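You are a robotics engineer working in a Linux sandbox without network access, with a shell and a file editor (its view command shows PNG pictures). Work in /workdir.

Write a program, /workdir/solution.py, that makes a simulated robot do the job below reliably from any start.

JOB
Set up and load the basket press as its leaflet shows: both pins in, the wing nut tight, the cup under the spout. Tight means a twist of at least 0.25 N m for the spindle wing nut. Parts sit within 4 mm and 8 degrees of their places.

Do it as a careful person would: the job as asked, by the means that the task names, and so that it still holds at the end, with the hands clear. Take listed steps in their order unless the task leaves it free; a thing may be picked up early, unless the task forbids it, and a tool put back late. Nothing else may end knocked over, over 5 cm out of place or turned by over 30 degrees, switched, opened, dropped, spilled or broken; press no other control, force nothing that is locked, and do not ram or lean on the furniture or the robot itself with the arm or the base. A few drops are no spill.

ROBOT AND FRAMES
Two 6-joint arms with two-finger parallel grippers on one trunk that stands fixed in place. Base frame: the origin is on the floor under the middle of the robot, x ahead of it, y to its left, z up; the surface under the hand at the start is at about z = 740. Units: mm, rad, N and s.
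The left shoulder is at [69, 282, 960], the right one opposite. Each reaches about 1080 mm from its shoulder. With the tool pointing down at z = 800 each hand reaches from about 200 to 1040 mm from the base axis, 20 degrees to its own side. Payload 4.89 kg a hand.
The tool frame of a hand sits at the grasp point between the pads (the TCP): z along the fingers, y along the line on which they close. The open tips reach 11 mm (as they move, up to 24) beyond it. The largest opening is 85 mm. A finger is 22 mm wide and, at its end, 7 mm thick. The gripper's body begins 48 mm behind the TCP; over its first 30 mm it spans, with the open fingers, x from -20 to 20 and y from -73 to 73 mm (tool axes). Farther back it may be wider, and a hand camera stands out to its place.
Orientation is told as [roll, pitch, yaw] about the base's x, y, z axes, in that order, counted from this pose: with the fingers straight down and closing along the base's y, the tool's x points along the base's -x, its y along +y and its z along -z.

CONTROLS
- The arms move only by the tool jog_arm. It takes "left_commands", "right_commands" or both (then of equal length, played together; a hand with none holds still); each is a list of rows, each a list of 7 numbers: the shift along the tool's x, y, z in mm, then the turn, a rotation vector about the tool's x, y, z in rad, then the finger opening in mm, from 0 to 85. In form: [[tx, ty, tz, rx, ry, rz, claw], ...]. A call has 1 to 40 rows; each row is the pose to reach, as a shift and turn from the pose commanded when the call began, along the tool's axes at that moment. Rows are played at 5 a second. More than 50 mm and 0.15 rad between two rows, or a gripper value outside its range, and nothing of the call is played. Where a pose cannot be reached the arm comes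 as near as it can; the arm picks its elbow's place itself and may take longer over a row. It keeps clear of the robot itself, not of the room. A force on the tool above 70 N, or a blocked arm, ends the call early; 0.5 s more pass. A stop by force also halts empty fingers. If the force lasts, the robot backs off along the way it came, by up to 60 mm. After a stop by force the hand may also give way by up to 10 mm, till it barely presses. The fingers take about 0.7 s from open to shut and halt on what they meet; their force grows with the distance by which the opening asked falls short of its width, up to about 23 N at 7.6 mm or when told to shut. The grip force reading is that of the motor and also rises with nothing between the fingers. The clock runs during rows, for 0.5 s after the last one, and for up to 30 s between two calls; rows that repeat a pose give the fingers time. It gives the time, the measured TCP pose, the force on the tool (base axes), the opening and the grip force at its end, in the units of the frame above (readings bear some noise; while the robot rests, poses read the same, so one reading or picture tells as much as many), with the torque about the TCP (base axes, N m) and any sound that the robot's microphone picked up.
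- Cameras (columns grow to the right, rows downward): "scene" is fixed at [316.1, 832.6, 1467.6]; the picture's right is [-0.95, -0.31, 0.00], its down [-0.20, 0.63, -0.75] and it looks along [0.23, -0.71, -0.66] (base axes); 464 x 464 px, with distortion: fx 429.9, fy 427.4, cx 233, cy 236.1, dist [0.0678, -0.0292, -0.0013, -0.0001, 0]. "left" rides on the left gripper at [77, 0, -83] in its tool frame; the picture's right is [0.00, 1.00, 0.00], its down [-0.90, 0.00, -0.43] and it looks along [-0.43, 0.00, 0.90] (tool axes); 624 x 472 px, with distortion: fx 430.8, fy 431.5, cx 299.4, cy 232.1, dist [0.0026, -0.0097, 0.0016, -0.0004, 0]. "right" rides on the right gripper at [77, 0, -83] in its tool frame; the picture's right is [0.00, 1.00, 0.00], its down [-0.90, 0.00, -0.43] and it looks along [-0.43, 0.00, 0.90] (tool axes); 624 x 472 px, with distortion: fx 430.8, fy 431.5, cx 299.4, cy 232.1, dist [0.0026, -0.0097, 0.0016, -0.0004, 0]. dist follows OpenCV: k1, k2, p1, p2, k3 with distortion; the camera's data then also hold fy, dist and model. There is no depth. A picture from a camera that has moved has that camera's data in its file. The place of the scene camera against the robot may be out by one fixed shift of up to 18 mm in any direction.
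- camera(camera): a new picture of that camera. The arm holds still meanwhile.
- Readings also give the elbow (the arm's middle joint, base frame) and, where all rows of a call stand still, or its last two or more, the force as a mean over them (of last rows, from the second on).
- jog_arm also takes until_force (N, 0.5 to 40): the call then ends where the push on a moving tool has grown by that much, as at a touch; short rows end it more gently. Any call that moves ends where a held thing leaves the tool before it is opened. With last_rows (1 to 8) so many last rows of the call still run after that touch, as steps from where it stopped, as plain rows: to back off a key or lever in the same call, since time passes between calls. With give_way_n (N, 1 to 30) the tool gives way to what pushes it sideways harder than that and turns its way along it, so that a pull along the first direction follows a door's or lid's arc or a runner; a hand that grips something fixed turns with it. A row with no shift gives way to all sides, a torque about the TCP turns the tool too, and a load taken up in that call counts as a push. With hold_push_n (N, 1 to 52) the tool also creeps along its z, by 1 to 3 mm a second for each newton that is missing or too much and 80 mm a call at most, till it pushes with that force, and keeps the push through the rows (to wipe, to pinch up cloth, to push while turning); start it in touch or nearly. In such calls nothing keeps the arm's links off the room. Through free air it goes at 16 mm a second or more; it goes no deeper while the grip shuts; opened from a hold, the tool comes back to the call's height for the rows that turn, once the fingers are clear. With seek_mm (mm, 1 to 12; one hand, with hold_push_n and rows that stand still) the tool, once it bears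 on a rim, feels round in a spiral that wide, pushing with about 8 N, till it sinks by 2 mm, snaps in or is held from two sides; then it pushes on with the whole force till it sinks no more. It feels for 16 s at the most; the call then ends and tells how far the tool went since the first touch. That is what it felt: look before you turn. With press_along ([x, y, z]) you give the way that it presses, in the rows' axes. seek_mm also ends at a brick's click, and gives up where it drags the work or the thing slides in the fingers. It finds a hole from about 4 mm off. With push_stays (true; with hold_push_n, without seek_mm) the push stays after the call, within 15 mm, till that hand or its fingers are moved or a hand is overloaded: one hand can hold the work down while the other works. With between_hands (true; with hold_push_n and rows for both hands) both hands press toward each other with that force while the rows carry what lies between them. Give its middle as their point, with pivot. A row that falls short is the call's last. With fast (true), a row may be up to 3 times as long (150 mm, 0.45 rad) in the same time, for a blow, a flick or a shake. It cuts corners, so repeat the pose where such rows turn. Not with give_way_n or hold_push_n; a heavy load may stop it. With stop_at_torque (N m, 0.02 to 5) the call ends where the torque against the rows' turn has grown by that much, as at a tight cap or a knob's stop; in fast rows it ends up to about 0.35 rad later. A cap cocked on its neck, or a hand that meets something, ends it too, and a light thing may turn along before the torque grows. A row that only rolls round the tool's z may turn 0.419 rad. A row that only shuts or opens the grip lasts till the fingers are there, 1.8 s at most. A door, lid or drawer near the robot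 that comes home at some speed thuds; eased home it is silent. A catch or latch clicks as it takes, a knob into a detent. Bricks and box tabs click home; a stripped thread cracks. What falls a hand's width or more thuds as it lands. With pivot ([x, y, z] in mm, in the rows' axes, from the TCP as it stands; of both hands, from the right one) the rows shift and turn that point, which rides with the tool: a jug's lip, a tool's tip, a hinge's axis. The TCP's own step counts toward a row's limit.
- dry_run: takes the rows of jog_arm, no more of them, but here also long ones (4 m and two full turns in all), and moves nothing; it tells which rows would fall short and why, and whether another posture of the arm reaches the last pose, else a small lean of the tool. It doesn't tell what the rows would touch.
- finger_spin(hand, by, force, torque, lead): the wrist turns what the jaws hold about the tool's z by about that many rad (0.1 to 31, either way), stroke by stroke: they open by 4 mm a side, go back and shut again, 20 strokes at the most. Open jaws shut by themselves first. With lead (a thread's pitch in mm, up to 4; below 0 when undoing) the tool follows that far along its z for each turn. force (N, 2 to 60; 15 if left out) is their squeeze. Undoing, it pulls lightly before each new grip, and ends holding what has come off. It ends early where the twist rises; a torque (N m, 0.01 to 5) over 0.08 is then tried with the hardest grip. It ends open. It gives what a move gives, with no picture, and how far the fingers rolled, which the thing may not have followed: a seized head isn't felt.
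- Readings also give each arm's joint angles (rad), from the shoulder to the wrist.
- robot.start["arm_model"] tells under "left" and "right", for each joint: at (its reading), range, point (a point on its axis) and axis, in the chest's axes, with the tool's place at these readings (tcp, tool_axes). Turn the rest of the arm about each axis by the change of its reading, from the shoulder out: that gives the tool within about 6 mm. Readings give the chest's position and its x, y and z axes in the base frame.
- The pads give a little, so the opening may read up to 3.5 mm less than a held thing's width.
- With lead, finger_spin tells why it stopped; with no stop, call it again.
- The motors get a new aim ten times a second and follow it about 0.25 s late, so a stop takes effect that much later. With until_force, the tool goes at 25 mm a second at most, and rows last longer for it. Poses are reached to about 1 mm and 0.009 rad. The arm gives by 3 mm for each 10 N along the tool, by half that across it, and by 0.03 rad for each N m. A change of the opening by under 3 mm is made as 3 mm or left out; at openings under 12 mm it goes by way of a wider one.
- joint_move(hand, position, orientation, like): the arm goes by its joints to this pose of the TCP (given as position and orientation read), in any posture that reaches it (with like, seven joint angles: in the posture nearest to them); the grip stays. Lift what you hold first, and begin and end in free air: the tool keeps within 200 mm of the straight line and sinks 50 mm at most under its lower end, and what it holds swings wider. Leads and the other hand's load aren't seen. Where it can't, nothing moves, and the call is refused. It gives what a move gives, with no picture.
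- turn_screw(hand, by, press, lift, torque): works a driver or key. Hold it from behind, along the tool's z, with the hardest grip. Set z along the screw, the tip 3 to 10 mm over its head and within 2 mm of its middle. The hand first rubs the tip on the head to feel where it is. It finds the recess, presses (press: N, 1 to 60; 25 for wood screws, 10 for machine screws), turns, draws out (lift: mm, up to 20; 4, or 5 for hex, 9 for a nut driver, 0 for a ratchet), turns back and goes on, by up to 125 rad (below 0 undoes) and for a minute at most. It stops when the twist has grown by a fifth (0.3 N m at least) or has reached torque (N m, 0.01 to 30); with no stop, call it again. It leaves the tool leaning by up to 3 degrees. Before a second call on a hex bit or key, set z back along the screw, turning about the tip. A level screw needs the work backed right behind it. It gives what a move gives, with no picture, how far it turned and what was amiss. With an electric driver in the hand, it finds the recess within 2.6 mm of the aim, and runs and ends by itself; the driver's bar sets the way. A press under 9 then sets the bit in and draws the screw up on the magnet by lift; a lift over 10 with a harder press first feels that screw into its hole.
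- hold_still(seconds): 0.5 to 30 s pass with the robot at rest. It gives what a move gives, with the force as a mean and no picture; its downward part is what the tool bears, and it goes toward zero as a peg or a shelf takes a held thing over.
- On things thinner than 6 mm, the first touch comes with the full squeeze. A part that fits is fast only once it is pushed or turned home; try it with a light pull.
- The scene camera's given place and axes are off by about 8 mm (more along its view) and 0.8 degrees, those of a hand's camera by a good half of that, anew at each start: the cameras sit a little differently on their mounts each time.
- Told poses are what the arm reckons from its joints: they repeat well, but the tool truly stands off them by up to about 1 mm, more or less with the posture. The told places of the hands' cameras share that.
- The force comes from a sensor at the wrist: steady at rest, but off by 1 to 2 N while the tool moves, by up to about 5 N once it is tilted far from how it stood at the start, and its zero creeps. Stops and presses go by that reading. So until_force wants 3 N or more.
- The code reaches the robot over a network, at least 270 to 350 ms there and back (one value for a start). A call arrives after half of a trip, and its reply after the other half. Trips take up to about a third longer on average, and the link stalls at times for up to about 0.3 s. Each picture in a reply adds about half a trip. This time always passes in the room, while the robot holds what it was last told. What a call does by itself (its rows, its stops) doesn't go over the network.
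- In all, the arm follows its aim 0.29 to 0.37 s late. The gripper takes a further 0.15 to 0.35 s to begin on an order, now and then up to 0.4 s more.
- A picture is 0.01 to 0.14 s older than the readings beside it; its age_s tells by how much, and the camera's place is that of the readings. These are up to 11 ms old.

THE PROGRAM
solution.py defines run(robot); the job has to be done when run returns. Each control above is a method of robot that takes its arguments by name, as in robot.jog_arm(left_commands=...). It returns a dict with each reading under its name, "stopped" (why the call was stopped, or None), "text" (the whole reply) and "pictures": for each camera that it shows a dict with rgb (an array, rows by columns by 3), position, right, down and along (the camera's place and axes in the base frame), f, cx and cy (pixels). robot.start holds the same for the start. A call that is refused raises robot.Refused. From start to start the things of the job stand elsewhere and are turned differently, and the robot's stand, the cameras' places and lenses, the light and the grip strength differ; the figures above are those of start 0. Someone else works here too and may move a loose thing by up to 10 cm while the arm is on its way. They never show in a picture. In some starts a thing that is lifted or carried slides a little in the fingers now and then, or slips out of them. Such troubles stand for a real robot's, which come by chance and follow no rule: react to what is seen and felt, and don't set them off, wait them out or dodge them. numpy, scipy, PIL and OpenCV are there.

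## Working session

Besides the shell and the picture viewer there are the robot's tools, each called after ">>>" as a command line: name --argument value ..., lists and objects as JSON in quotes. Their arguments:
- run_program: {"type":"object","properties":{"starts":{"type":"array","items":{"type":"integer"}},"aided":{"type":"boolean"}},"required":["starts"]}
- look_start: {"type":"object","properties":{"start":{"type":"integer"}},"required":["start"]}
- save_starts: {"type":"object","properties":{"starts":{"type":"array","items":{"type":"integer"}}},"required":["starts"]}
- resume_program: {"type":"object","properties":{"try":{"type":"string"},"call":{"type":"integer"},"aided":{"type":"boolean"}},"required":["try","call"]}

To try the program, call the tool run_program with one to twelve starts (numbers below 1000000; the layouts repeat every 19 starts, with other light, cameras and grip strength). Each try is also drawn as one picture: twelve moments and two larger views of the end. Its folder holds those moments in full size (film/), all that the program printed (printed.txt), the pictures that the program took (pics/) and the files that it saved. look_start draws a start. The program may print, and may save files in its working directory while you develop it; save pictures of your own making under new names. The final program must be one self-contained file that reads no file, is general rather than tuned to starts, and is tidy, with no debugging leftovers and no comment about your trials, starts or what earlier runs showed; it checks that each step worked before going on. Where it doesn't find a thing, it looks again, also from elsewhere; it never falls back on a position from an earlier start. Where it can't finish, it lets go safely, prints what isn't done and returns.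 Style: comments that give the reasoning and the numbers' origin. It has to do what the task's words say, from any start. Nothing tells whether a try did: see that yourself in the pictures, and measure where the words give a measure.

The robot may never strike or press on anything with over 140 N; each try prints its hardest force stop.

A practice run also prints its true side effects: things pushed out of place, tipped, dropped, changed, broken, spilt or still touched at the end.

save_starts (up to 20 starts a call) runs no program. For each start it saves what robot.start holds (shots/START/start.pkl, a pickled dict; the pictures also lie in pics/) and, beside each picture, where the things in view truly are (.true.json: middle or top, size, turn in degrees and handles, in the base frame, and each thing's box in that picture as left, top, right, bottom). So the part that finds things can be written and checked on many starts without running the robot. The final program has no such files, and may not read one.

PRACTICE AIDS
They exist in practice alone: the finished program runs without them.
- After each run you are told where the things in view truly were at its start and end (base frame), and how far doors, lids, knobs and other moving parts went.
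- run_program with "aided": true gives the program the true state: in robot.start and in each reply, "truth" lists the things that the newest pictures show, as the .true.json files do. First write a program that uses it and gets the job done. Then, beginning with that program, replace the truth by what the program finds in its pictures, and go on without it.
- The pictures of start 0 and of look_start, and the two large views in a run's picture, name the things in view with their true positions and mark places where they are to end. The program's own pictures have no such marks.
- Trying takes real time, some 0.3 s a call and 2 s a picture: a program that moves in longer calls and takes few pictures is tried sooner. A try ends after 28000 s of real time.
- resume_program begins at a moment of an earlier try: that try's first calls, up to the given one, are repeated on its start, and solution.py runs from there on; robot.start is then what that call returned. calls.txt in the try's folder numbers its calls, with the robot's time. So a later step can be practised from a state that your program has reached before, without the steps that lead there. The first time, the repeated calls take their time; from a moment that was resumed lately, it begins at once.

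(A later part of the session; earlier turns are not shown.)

View /workdir/start0/pics/000_scene.png

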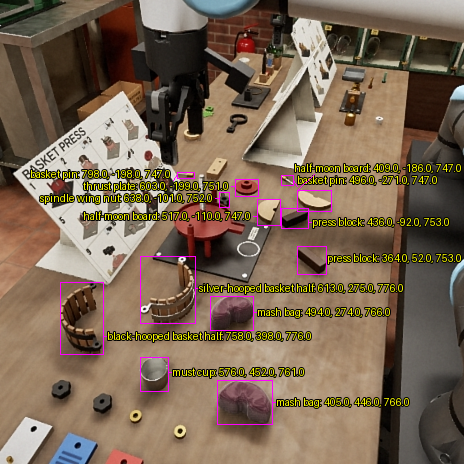

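```bash
cd /workdir && ls runs/010_start3 | head -80; ls runs/010_start3/film; cat runs/010_start3/printed.txt | cut -c1-220 | head -150
```

```text
calls.txt
film
film.png
fit_049_000_half.png
fit_055_001_half.png
fit_055_002_press.png
fit_058_003_half.png
fit_058_004_press.png
fit_064_005_press.png
fit_064_006_half.png
fit_068_007_half.png
fit_074_008_half.png
fit_074_009_press.png
fit_077_010_half.png
fit_077_011_press.png
fit_083_012_press.png
fit_083_013_half.png
fit_087_014_pin.png
fit_093_015_pin.png
fit_093_016_press.png
fit_096_017_pin.png
fit_096_018_press.png
fit_102_019_press.png
fit_102_020_pin.png
fit_106_021_pin.png
fit_113_022_pin.png
fit_113_023_press.png
fit_116_024_pin.png
fit_116_025_press.png
fit_122_026_press.png
fit_122_027_pin.png
fit_126_028_bag.png
fit_128_029_bag.png
fit_135_030_bag.png
fit_144_031_bag.png
fit_150_032_bag.png
fit_150_033_press.png
fit_153_034_bag.png
fit_153_035_press.png
fit_159_036_press.png
fit_159_037_bag.png
fit_162_038_bag.png
fit_189_039_bag.png
fit_195_040_bag.png
fit_195_041_press.png
fit_198_042_bag.png
fit_198_043_press.png
fit_204_044_press.png
fit_204_045_bag.png
fit_207_046_board.png
fit_213_047_board.png
fit_213_048_press.png
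fit_216_049_board.png
fit_216_050_press.png
fit_222_051_press.png
fit_222_052_board.png
fit_225_053_board.png
fit_231_054_board.png
fit_231_055_press.png
fit_234_056_board.png
fit_234_057_press.png
fit_240_058_press.png
fit_240_059_board.png
fit_243_060_block.png
fit_249_061_block.png
fit_249_062_press.png
fit_252_063_block.png
fit_252_064_press.png
fit_258_065_press.png
fit_258_066_block.png
fit_261_067_block.png
fit_267_068_block.png
fit_267_069_press.png
fit_270_070_block.png
fit_270_071_press.png
fit_276_072_press.png
fit_276_073_block.png
fit_280_074_plate.png
fit_286_075_plate.png
fit_286_076_press.png
00_0s.png
01_30s.png
02_60s.png
03_93s.png
04_156s.png
05_198s.png
06_254s.png
07_319s.png
08_403s.png
09_502s.png
10_625s.png
11_779s.png
[1 4s]     jog_arm right 17 {} [ 339.8 -600.1 1140.3] F [ 0.1 -0.2  0.2] T [0.04 0.02 0.  ] op 85.1 0.0 
[2 7s]     jog_arm left 7 {} [ 433.6  457.2 1122.8] F [-0.7 -0.4  0.3] T [ 0.06 -0.07  0.  ] op 85.1 0.0 
[4 11s]     jog_arm left 12 {} [ 441.8  102.9 1122.6] F [-0.8 -1.4  1.8] T [ 0.1  -0.15 -0.09] op 85.1 0.2 
[6 15s]     jog_arm left 14 {} [ 666.7  107.8 1123.9] F [-1.2  0.5  0.2] T [-0.05 -0.16  0.08] op 85.1 0.2 
[8 19s]     jog_arm left 12 {} [ 815.5  193.3 1092. ] F [ 0.8 -0.5  1. ] T [0.07 0.11 0.  ] op 85.1 0.1 
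[10 22s]     jog_arm left 8 {} [ 783.   438.8 1105.9] F [-0.1 -0.1 -0.4] T [0.03 0.   0.  ] op 85.1 0.1 
[12 26s]     jog_arm left 11 {} [ 624.7  481.2 1121.9] F [-0.1  0.5 -0.6] T [-0.07  0.    0.03] op 85.1 0.1 
[14 30s]     jog_arm left 12 {} [ 339.6  599.8 1139.9] F [0.  0.2 0.5] T [-0.01  0.01  0.  ] op 85.1 0.0 
[15 32s]     jog_arm right 7 {} [ 432.3 -454.9 1122.1] F [ 0.  -0.7  0.2] T [ 0.11 -0.03 -0.01] op 85.1 0.2 
[17 36s]     jog_arm right 12 {} [ 439.  -104.1 1122.2] F [0.5 1.  0.7] T [-0.06  0.04  0.03] op 85.1 0.0 
[19 40s]     jog_arm right 14 {} [ 666.5 -106.1 1122.7] F [ 0.  -0.7  0. ] T [ 0.1  -0.03  0.  ] op 85.1 0.1 
[21 44s]     jog_arm right 12 {} [ 814.  -193.4 1090.7] F [-0.7 -0.2 -0.2] T [ 0.04 -0.1  -0.01] op 85.1 0.1 
[23 48s]     jog_arm right 8 {} [ 781.7 -437.2 1104.7] F [ 0.4  0.  -0.1] T [ 0.01  0.05 -0.01] op 85.1 0.1 
[25 51s]     jog_arm right 11 {} [ 625.2 -478.8 1121. ] F [-0.3 -1.  -0.4] T [ 0.17 -0.04 -0.02] op 85.1 0.0 
[26 51s] calibrate 12 sup 0.81 [635.14 109.89 738.76] [-0.    0.    0.07] [(array([ 2.51, -1.42, -8.28]), array([-0.07,  0.52, -1.24])), (array([-2.3 , -3.66,  2.04]), array([-0.14,  0.03, -0.43]))]
[27 60s]     jog_arm right 14 {} [613.2 -24.6 969.9] F [-1.5 -4.6 -0.5] T [ 0.47 -0.14 -0.16] op 85.1 0.0 
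[29 67s]     jog_arm right 25 {} [544.7  85.5 884.1] F [-0.2  0.1  0.3] T [ 0.01 -0.01 -0.02] op 85.1 0.0 
[30 70s]     jog_arm right 13 {} [492.3 174.3 969.8] F [0.1 0.9 0.6] T [-0.01  0.11 -0.16] op 85.1 0.2 
[32 74s]     jog_arm right 13 {} [ 691.1  106.3 1000.6] F [ 0.3  0.3 -0.1] T [-0.03  0.06  0.01] op 85.1 0.0 
[34 81s]     jog_arm right 24 {} [643.8 160.  999.6] F [0.1 0.5 0. ] T [-0.05  0.    0.  ] op 85.1 0.0 
[35 85s]     jog_arm right 15 {} [ 613.1  191.4 1000.8] F [ 0.6 -0.4 -0.1] T [ 0.08  0.1  -0.02] op 85.1 0.0 
[37 93s]     jog_arm right 33 {} [ 338.9 -599.7 1139.6] F [-0.1  0.1 -0.4] T [ 0.   -0.01  0.  ] op 85.1 0.0 
[38 98s]     jog_arm left 18 {} [542.7 145.1 991.3] F [ 1.2 -0.3 -0.6] T [0.04 0.18 0.01] op 85.1 0.1 
[40 104s]     jog_arm left 24 {} [669.5  80.4 994.2] F [-0.8 -0.4  0.8] T [ 0.05 -0.11 -0.02] op 85.1 0.2 
[41 106s]     jog_arm left 3 {} [677.8  74.3 991.9] F [-0.4  0.   0.2] T [ 0.01 -0.05 -0.01] op 85.1 0.1 
[43 111s]     jog_arm left 18 {} [677.5 220.3 960.9] F [-1.6  1.9 -1. ] T [-0.26 -0.06  0.31] op 85.1 0.0 
[45 115s]     jog_arm left 12 {} [574.9  41.9 992.3] F [-0.1 -1.2 -0.2] T [0.18 0.   0.  ] op 85.1 0.0 
[46 115s] calibrate 20 sup 0.73 [634.81 109.89 739.32] [0.   0.   0.09] [(array([ 2.35, -1.15, -8.74]), array([ 0.04,  0.53, -1.26])), (array([-5.79, -0.7 ,  2.76]), array([ 0.45,  0.72, -0.54]))]
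[46 115s]   find silver-hooped half [(np.float64(0.6), array([533., 288., 775.]))]
[46 115s]   find black-hooped half [(np.float64(0.51), array([709., 289., 775.])), (np.float64(0.28), array([533., 288., 775.])), (np.float64(0.11), array([ 750., -588.,  775.]))]
[46 115s]   find mash bag [(np.float64(0.42), array([337., 461., 765.])), (np.float64(0.34), array([341., 457., 765.])), (np.float64(0.33), array([409., 196., 765.]))]
[46 115s]   find half-moon board [(np.float64(0.61), array([659., -96., 746.])), (np.float64(0.58), array([ 415., -173.,  746.])), (np.float64(0.3), array([ 722., -200.,  746.]))]
[46 115s]   find thrust plate [(np.float64(0.58), array([ 543., -199.,  750.])), (np.float64(0.27), array([ 762., -561.,  750.]))]
[46 115s]   find wing nut [(np.float64(0.5), array([ 895., -111.,  751.])), (np.float64(0.33), array([ 759., -469.,  751.])), (np.float64(0.3), array([639., 575., 751.]))]
[46 115s]   find cup [(np.float64(0.53), array([560., 499., 760.]))]
[46 115s]   find pin [(np.float64(0.46), array([ 835., -265.,  746.])), (np.float64(0.43), array([ 535., -112.,  746.])), (np.float64(0.27), array([800., 691., 746.]))]
[46 115s]   find pin block [(np.float64(0.51), array([ 715., -205.,  750.])), (np.float64(0.51), array([ 715., -205.,  750.])), (np.float64(0.32), array([ 715., -183.,  750.]))]
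[46 115s]   find press block [(np.float64(0.54), array([450.,  78., 752.])), (np.float64(0.54), array([420., -30., 752.])), (np.float64(0.37), array([423., -20., 752.]))]
[46 115s] survey [(array([861., 162., 872.]), 1), (array([ 572., -511.,  873.]), 180)] (44.2s)
[47 146s]     jog_arm left 1 {} [574.8  42.3 992. ] F [-0.2 -1.3 -0.3] T [ 0.21 -0.01  0.  ] op 85.1 0.1 
[47 146s] ===== 0 black-hooped half real 236s
[47 146s] choose black-hooped half: at [709. 289. 775.] left w7.5 cost 1.15 lean 36 G [55.99  9.88 83.47] [ -87.21 -120.03  -28.33] direct True (2.0s)
[48 154s]     jog_arm left 21 {} [755.1 253.1 890.8] F [-1.2 -3.3  2.1] T [ 0.21 -0.19 -0.21] op 85.1 0.1 
[49 154s]   fit black-hooped half 1v sup 0.75 moved [-0.43 -0.45 -0.04] [-0.   -0.    0.01]
[50 156s]     jog_arm left 3 {} [747.7 270.9 863.2] F [-0.3 -2.3  2.7] T [ 0.06 -0.11 -0.1 ] op 21.5 0.0 
[51 160s]     jog_arm left 11 {'until_force': 6} [738.4 298.7 822.6] F [-0.9 -2.3  1.6] T [ 0.15 -0.15 -0.17] op 21.5 0.2 
[52 162s]     jog_arm left 2 {} [738.5 298.6 822.8] F [-0.6 -2.2  1.6] T [ 0.19 -0.2  -0.17] op 7.0 37.2 
[53 164s]     jog_arm left 9 {} [738.7 298.8 913.1] F [-0.3 -2.7  1.5] T [ 0.14 -0.1  -0.14] op 7.0 37.0 
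[53 164s] take opening 7.0 squeeze 37.0 force [-0.3 -2.7  1.5] (0.2s)
[54 168s]     jog_arm left 10 {} [ 690.9  119.8 1035.7] F [ 0.1 -2.3  1.2] T [ 0.11 -0.04 -0.08] op 7.0 37.1 
[55 168s]   fit black-hooped half 1v sup 0.70 moved [-1.18 -0.39  1.01] [-0.58  0.68 -0.16]
[55 168s]   fit press 1v sup 0.75 moved [-0.25 -0.18  0.05] [ 0.    0.   -0.02]
[56 170s]     jog_arm left 1 {} [ 690.7  118.9 1035.4] F [-0.2 -2.5  1.4] T [ 0.1  -0.09 -0.12] op 7.0 36.5 
[57 176s]     jog_arm left 28 {'until_force': 6} [691.1 119.7 895.6] F [-0.9 -1.9  1.5] T [ 0.01 -0.17 -0.15] op 7.0 37.2 
[58 176s]   fit black-hooped half 1v sup 0.66 moved [-0.01  0.01  0.09] [-0.15  0.15 -0.05]
[58 176s]   fit press 1v sup 0.73 moved [-0.29 -0.07 -0.04] [0. 0. 0.]
[59 178s]     jog_arm left 1 {} [691.1 119.6 895.5] F [-1.4 -1.9  1.6] T [ 0.03 -0.23 -0.19] op 7.0 36.9 
[60 180s]     jog_arm left 6 {'until_force': 4} [691.2 119.5 889. ] F [-0.3 -2.1  2.4] T [ 0.08 -0.12 -0.11] op 7.0 37.3 stopped in row 6 (left hand): the force on the tool changed by as much
[60 180s] touch_down 1.23 force [-0.3 -2.1  2.4] (0.0s)
[61 182s]     jog_arm left 2 {} [691.2 119.5 889. ] F [-0.5 -2.4  2.6] T [ 0.06 -0.1  -0.13] op 14.1 0.0 
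[62 184s]     jog_arm left 6 {} [691.1 119.3 974.7] F [-0.5 -2.5  1.4] T [ 0.19 -0.07 -0.14] op 14.1 0.0 
[63 187s]     jog_arm left 4 {} [708.   60.  973.1] F [ 0.1 -2.6  1.5] T [ 0.18 -0.01 -0.08] op 85.1 0.1 
[64 187s]   fit press 1v sup 0.72 moved [-0.46 -0.13 -0.05] [ 0.    0.   -0.03]
[64 187s]   fit black-hooped half 1v sup 0.70 moved [-0.22 -0.05  0.16] [-0.18  0.04 -0.01]
[64 187s] check black-hooped half sup 0.70 [ 0.22 -0.01  0.23] [-0.18  0.04  0.02] TRUE [661.0, 110.0, 842.0] yaw -90.0 tilt 0 (0.2s)
[65 189s]     jog_arm left 1 {} [708.   60.  973.2] F [-0.3 -2.4  1.6] T [ 0.15 -0.07 -0.11] op 85.1 0.1 
[65 189s] ===== 1 silver-hooped half real 298s
[65 189s] choose silver-hooped half: at [533. 288. 775.] left w7.5 cost 1.15 lean 36 G [55.99  9.88 83.47] [ -87.21 -120.03  -28.33] direct True (3.0s)
[66 198s]     jog_arm left 25 {} [577.4 301.2 900.7] F [ 0.8 -0.2 -0.5] T [ 0.03  0.1  -0.01] op 85.1 0.0 
[67 201s]     jog_arm left 8 {} [476.  302.2 892.2] F [ 1.3  0.5 -1.3] T [-0.12  0.08 -0.1 ] op 85.1 0.1 
[68 201s]   fit silver-hooped half 1v sup 0.77 moved [ 0.05  0.22 -0.08] [0.   0.   0.08]
[69 204s]     jog_arm left 3 {} [489.8 287.3 863.6] F [ 2.   0.1 -0.9] T [-0.05  0.19 -0.12] op 21.5 0.1 
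[70 207s]     jog_arm left 11 {'until_force': 6} [510.5 266.6 823.2] F [ 1.4  0.3 -0.6] T [-0.06  0.13 -0.09] op 21.5 0.0 
[71 209s]     jog_arm left 2 {} [510.4 266.6 823.3] F [ 1.  -0.1 -0.7] T [-0.09  0.14 -0.07] op 7.0 36.9 
[72 211s]     jog_arm left 9 {} [510.1 266.4 913.2] F [ 1.9  0.7 -1.6] T [-0.14  0.19 -0.15] op 7.0 37.0 
[72 211s] take opening 7.0 squeeze 37.0 force [ 1.9  0.7 -1.6] (0.2s)
[73 215s]     jog_arm left 14 {} [ 579.5  100.4 1036. ] F [ 0.2  1.8 -1.9] T [-0.28  0.03 -0.04] op 7.0 36.5 
[74 215s]   fit silver-hooped half 1v sup 0.79 moved [ 1.09 -0.01  1.27] [ 0.73 -0.86 -0.47]
[74 215s]   fit press 1v sup 0.80 moved [ 0.16  0.13 -0.09] [ 0.    0.   -0.03]
[75 217s]     jog_arm left 1 {} [ 579.6  100.7 1035.6] F [ 0.4  2.  -1.7] T [-0.29  0.04 -0.06] op 7.0 37.0 
[76 224s]     jog_arm left 28 {'until_force': 6} [579.4 100.8 896.6] F [ 1.2  1.2 -1.8] T [-0.21  0.14 -0.09] op 7.0 37.0 
[77 224s]   fit silver-hooped half 1v sup 0.73 moved [ 0.05 -0.4   0.18] [ 0.18 -0.15 -0.03]
[77 224s]   fit press 1v sup 0.75 moved [ 0.28  0.02 -0.06] [ 0.    0.   -0.04]
[78 226s]     jog_arm left 1 {} [579.3 101.8 896.1] F [ 0.7  1.5 -1.8] T [-0.25  0.09 -0.06] op 7.0 36.5 
[79 228s]     jog_arm left 7 {'until_force': 4} [579.7 101.7 889.3] F [0.9 0.9 0. ] T [-0.1   0.11 -0.06] op 7.0 37.0 stopped in row 6 (left hand): the force on the tool changed by as much
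[79 228s] touch_down 1.26 force [0.9 0.9 0. ] (0.0s)
[80 230s]     jog_arm left 2 {} [579.7 101.7 889.3] F [ 0.7  1.3 -0.5] T [-0.18  0.08 -0.06] op 14.1 0.0 
[81 232s]     jog_arm left 6 {} [579.1 101.5 975.2] F [ 0.7  1.4 -1.4] T [-0.26  0.06 -0.07] op 14.1 0.1 
[82 234s]     jog_arm left 4 {} [561.3 161.5 973.5] F [ 0.9  1.  -1. ] T [-0.19  0.08 -0.06] op 85.1 0.1 
[83 234s]   fit press 1v sup 0.77 moved [-0.04 -0.07 -0.13] [ 0.   -0.   -0.04]
[83 234s]   fit silver-hooped half 1v sup 0.69 moved [0.65 0.25 0.01] [ 0.19  0.12 -0.31]
[83 234s] check silver-hooped half sup 0.69 [-0.62 -0.32  0.09] [-0.19 -0.12 -0.27] TRUE [610.0, 110.0, 842.0] yaw 90.0 tilt 0 (0.2s)
[84 236s]     jog_arm left 1 {} [561.2 161.3 973.8] F [ 0.8  0.9 -1.5] T [-0.22  0.05 -0.05] op 85.1 0.0 
[84 236s] ===== 2 first pin real 370s
[84 236s] choose first pin: at [ 535. -112.  746.] right w14 cost 0.93 lean 45 G [-19.76   0.    20.16] [166.3    0.    68.88] direct True (1.1s)
[85 242s]     jog_arm left 19 {} [ 338.4  599.1 1138.4] F [0.4 0.1 0.3] T [0.   0.07 0.  ] op 85.1 0.1 
[86 248s]     jog_arm right 27 {} [520.5 -25.3 826.5] F [0.5 3.1 1.3] T [-0.14  0.11 -0.12] op 85.1 0.1 
[87 248s]   fit pin 1v sup 0.71 moved [ 0.93 -3.28  0.1 ] [-0.   -0.    2.59]
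[88 251s]     jog_arm right 4 {} [522.8 -54.1 802. ] F [0.9 3.3 1. ] T [-0.2   0.17 -0.19] op 26.3 0.2 
[89 254s]     jog_arm right 10 {'until_force': 6} [530.2 -88.6 766.5] F [0.5 2.8 1.2] T [-0.13  0.12 -0.14] op 26.3 0.0 
[90 256s]     jog_arm right 2 {} [530.1 -88.5 766.6] F [0.6 2.9 1.3] T [-0.12  0.12 -0.14] op 14.1 36.9 
[91 259s]     jog_arm right 9 {} [530.  -88.7 856.1] F [0.7 2.9 1. ] T [-0.12  0.15 -0.19] op 14.1 36.9 
[91 259s] take opening 14.1 squeeze 36.9 force [0.7 2.9 1. ] (0.3s)
[92 263s]     jog_arm right 17 {} [ 645.2   15.8 1005.3] F [-0.9 -3.2 -0.9] T [ 0.41 -0.07 -0.21] op 14.1 36.3 
[93 263s]   fit pin 1v sup 0.55 moved [ 0.85 -2.01 -0.58] [-2.06 -1.38  0.17]
[93 263s]   fit press 1v sup 0.71 moved [ 0.3  -0.18  0.03] [ 0.   -0.   -0.02]
[94 265s]     jog_arm right 1 {} [ 645.6   16.6 1004.8] F [-0.9 -3.5 -0.5] T [ 0.39 -0.09 -0.25] op 14.1 37.0 
[95 270s]     jog_arm right 17 {'until_force': 6} [645.3  16.8 923.7] F [-0.5 -3.1  0.5] T [ 0.25 -0.11 -0.18] op 14.1 37.0 
[96 270s]   fit pin 1v sup 0.55 moved [-0.09 -0.22  0.16] [-0.25 -0.21  0.07]
[96 270s]   fit press 1v sup 0.64 moved [-0.21 -0.68  0.05] [ 0.   -0.   -0.03]
[97 272s]     jog_arm right 1 {} [645.5  16.  922.9] F [-0.5 -2.9  0.4] T [ 0.24 -0.1  -0.18] op 14.1 36.9 
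[98 277s]     jog_arm right 21 {'until_force': 8} [645.6  15.2 882.7] F [ 1.  -6.5  2.8] T [ 0.28 -0.09 -0.2 ] op 14.1 36.8 
[98 277s] touch_down -2.50 force [ 1.  -6.5  2.8] (0.0s)
[99 279s]     jog_arm right 2 {} [645.7  15.2 882.7] F [-0.7 -3.5  0. ] T [ 0.37 -0.08 -0.22] op 21.1 0.0 
[100 281s]     jog_arm right 6 {} [644.7  16.  974.4] F [-0.6 -3.4 -0.3] T [ 0.39 -0.06 -0.22] op 21.1 0.0 
[101 284s]     jog_arm right 4 {} [684.  -52.  951.7] F [-0.4 -3.3  0.3] T [ 0.33 -0.06 -0.19] op 84.7 0.0 
[102 284s]   fit press 1v sup 0.75 moved [ 0.04 -0.82 -0.03] [ 0.    0.   -0.02]
[102 284s]   fit pin 1v sup 0.73 moved [ 0.11 -1.14 -0.13] [-0.    0.06  0.1 ]
[102 284s] check first pin sup 0.73 [ 0.1  -0.31 -0.1 ] [  0.06   0.04 120.12] TRUE [635.0, 33.0, 860.0] yaw -150.0 tilt 0 (0.1s)
[103 286s]     jog_arm left 1 {} [ 338.5  599.1 1138.3] F [ 0.6 -0.5 -0.4] T [0.07 0.09 0.01] op 85.1 0.1 
[103 286s] ===== 3 second pin real 447s
[103 286s] choose second pin: at [ 835. -265.  746.] left w14 cost 0.41 lean 30 G [-21.41   0.    16.82] [155.88   0.    90.  ] direct True (0.2s)
[104 292s]     jog_arm right 23 {} [ 340.3 -599.4 1138.8] F [-0.1 -0.4  0. ] T [ 0.08 -0.01 -0.01] op 84.7 0.1 
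[105 301s]     jog_arm left 40 {} [ 781.7 -224.3  840.5] F [ 1.8  0.2 -0.7] T [-0.05  0.18 -0.08] op 85.1 0.0 
[106 301s]   fit pin 1v sup 0.54 moved [-0.88 -0.72 -0.02] [ 0.    0.   -0.66]
[107 304s]     jog_arm left 3 {} [ 795.4 -235.7  810.3] F [ 1.9 -0.1 -0.7] T [-0.02  0.21 -0.07] op 26.3 0.0 
[108 307s]     jog_arm left 10 {'until_force': 6} [ 814.9 -250.7  767.4] F [ 2.2  1.1 -0.9] T [-0.16  0.23 -0.15] op 26.3 0.2 
[109 309s]     jog_arm left 2 {} [ 815.  -250.6  767.6] F [ 2.4  0.9 -0.8] T [-0.15  0.24 -0.14] op 14.1 37.1 
[110 312s]     jog_arm left 9 {} [ 815.1 -250.6  857.5] F [ 2.3  0.6 -2.1] T [-0.14  0.18 -0.14] op 14.1 36.8 
[110 312s] take opening 14.1 squeeze 36.8 force [ 2.3  0.6 -2.1] (0.4s)
[111 319s]     jog_arm left 32 {} [ 636.2  193.6 1000.8] F [ 2.6  0.7 -1.1] T [-0.09  0.14 -0.29] op 14.1 36.7 
[112 321s]     jog_arm left 2 {} [ 618.5  201.7 1001.3] F [ 2.7  0.4 -1.2] T [-0.08  0.11 -0.27] op 14.1 36.6 
[113 321s]   fit pin 1v sup 0.51 moved [-1.36  1.01 -0.7 ] [0.71 1.79 0.37]
[113 321s]   fit press 1v sup 0.72 moved [0.14 0.45 0.02] [ 0.    0.   -0.02]
[114 322s]     jog_arm left 1 {} [ 619.3  202.1 1001.2] F [ 2.1  0.9 -1.5] T [-0.16  0.02 -0.28] op 14.1 36.6 
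[115 327s]     jog_arm left 17 {'until_force': 6} [619.8 202.3 920.2] F [ 2.2  1.3 -0.6] T [-0.11  0.13 -0.31] op 14.1 36.8 
[116 327s]   fit pin 1v sup 0.61 moved [ 0.2  -0.56  0.34] [-0.3   0.51  0.25]
[116 327s]   fit press 1v sup 0.76 moved [0.27 0.14 0.03] [-0.    0.    0.01]
[117 329s]     jog_arm left 1 {} [619.8 202.2 920.4] F [ 3.3  1.2 -0.8] T [-0.11  0.18 -0.39] op 14.1 37.1 
[118 334s]     jog_arm left 21 {'until_force': 8} [619.8 202.3 884.5] F [2.7 0.4 1. ] T [-0.16  0.12 -0.34] op 14.1 37.7 stopped in row 21 (left hand): the force on the tool changed by as muc
[118 334s] touch_down 1.90 force [2.7 0.4 1. ] (0.0s)
[119 336s]     jog_arm left 2 {} [619.8 202.4 884.5] F [ 2.4  1.2 -0.8] T [-0.14  0.09 -0.32] op 21.5 0.0 
[120 338s]     jog_arm left 6 {} [619.2 201.6 974.8] F [ 2.3  1.4 -1.2] T [-0.19  0.04 -0.33] op 21.5 0.1 
[121 340s]     jog_arm left 5 {} [553.8 266.7 933.7] F [ 2.4  0.8 -0.9] T [-0.11  0.08 -0.28] op 85.1 0.1 
[122 340s]   fit press 1v sup 0.77 moved [ 0.28  0.15 -0.06] [-0.    0.    0.01]
[122 340s]   fit pin 1v sup 0.67 moved [ 0.43  0.44 -0.02] [-0.09  0.18 -0.01]
[122 340s] check second pin sup 0.67 [0.18 0.29 0.04] [ -0.15   0.13 -45.01] TRUE [635.0, 187.0, 860.0] yaw 46.0 tilt 0 (0.1s)
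[123 342s]     jog_arm left 1 {} [553.9 266.6 933.7] F [ 1.8  1.  -1. ] T [-0.13  0.03 -0.24] op 85.1 0.0 
[123 342s] ===== 4 back mash bag real 516s
[123 342s] choose back mash bag: at [337. 461. 765.] left w46 cost 0.47 lean 12 G [24.5  24.91 54.72] [-120.95 -120.95  -12.71] direct False (1.7s)
```

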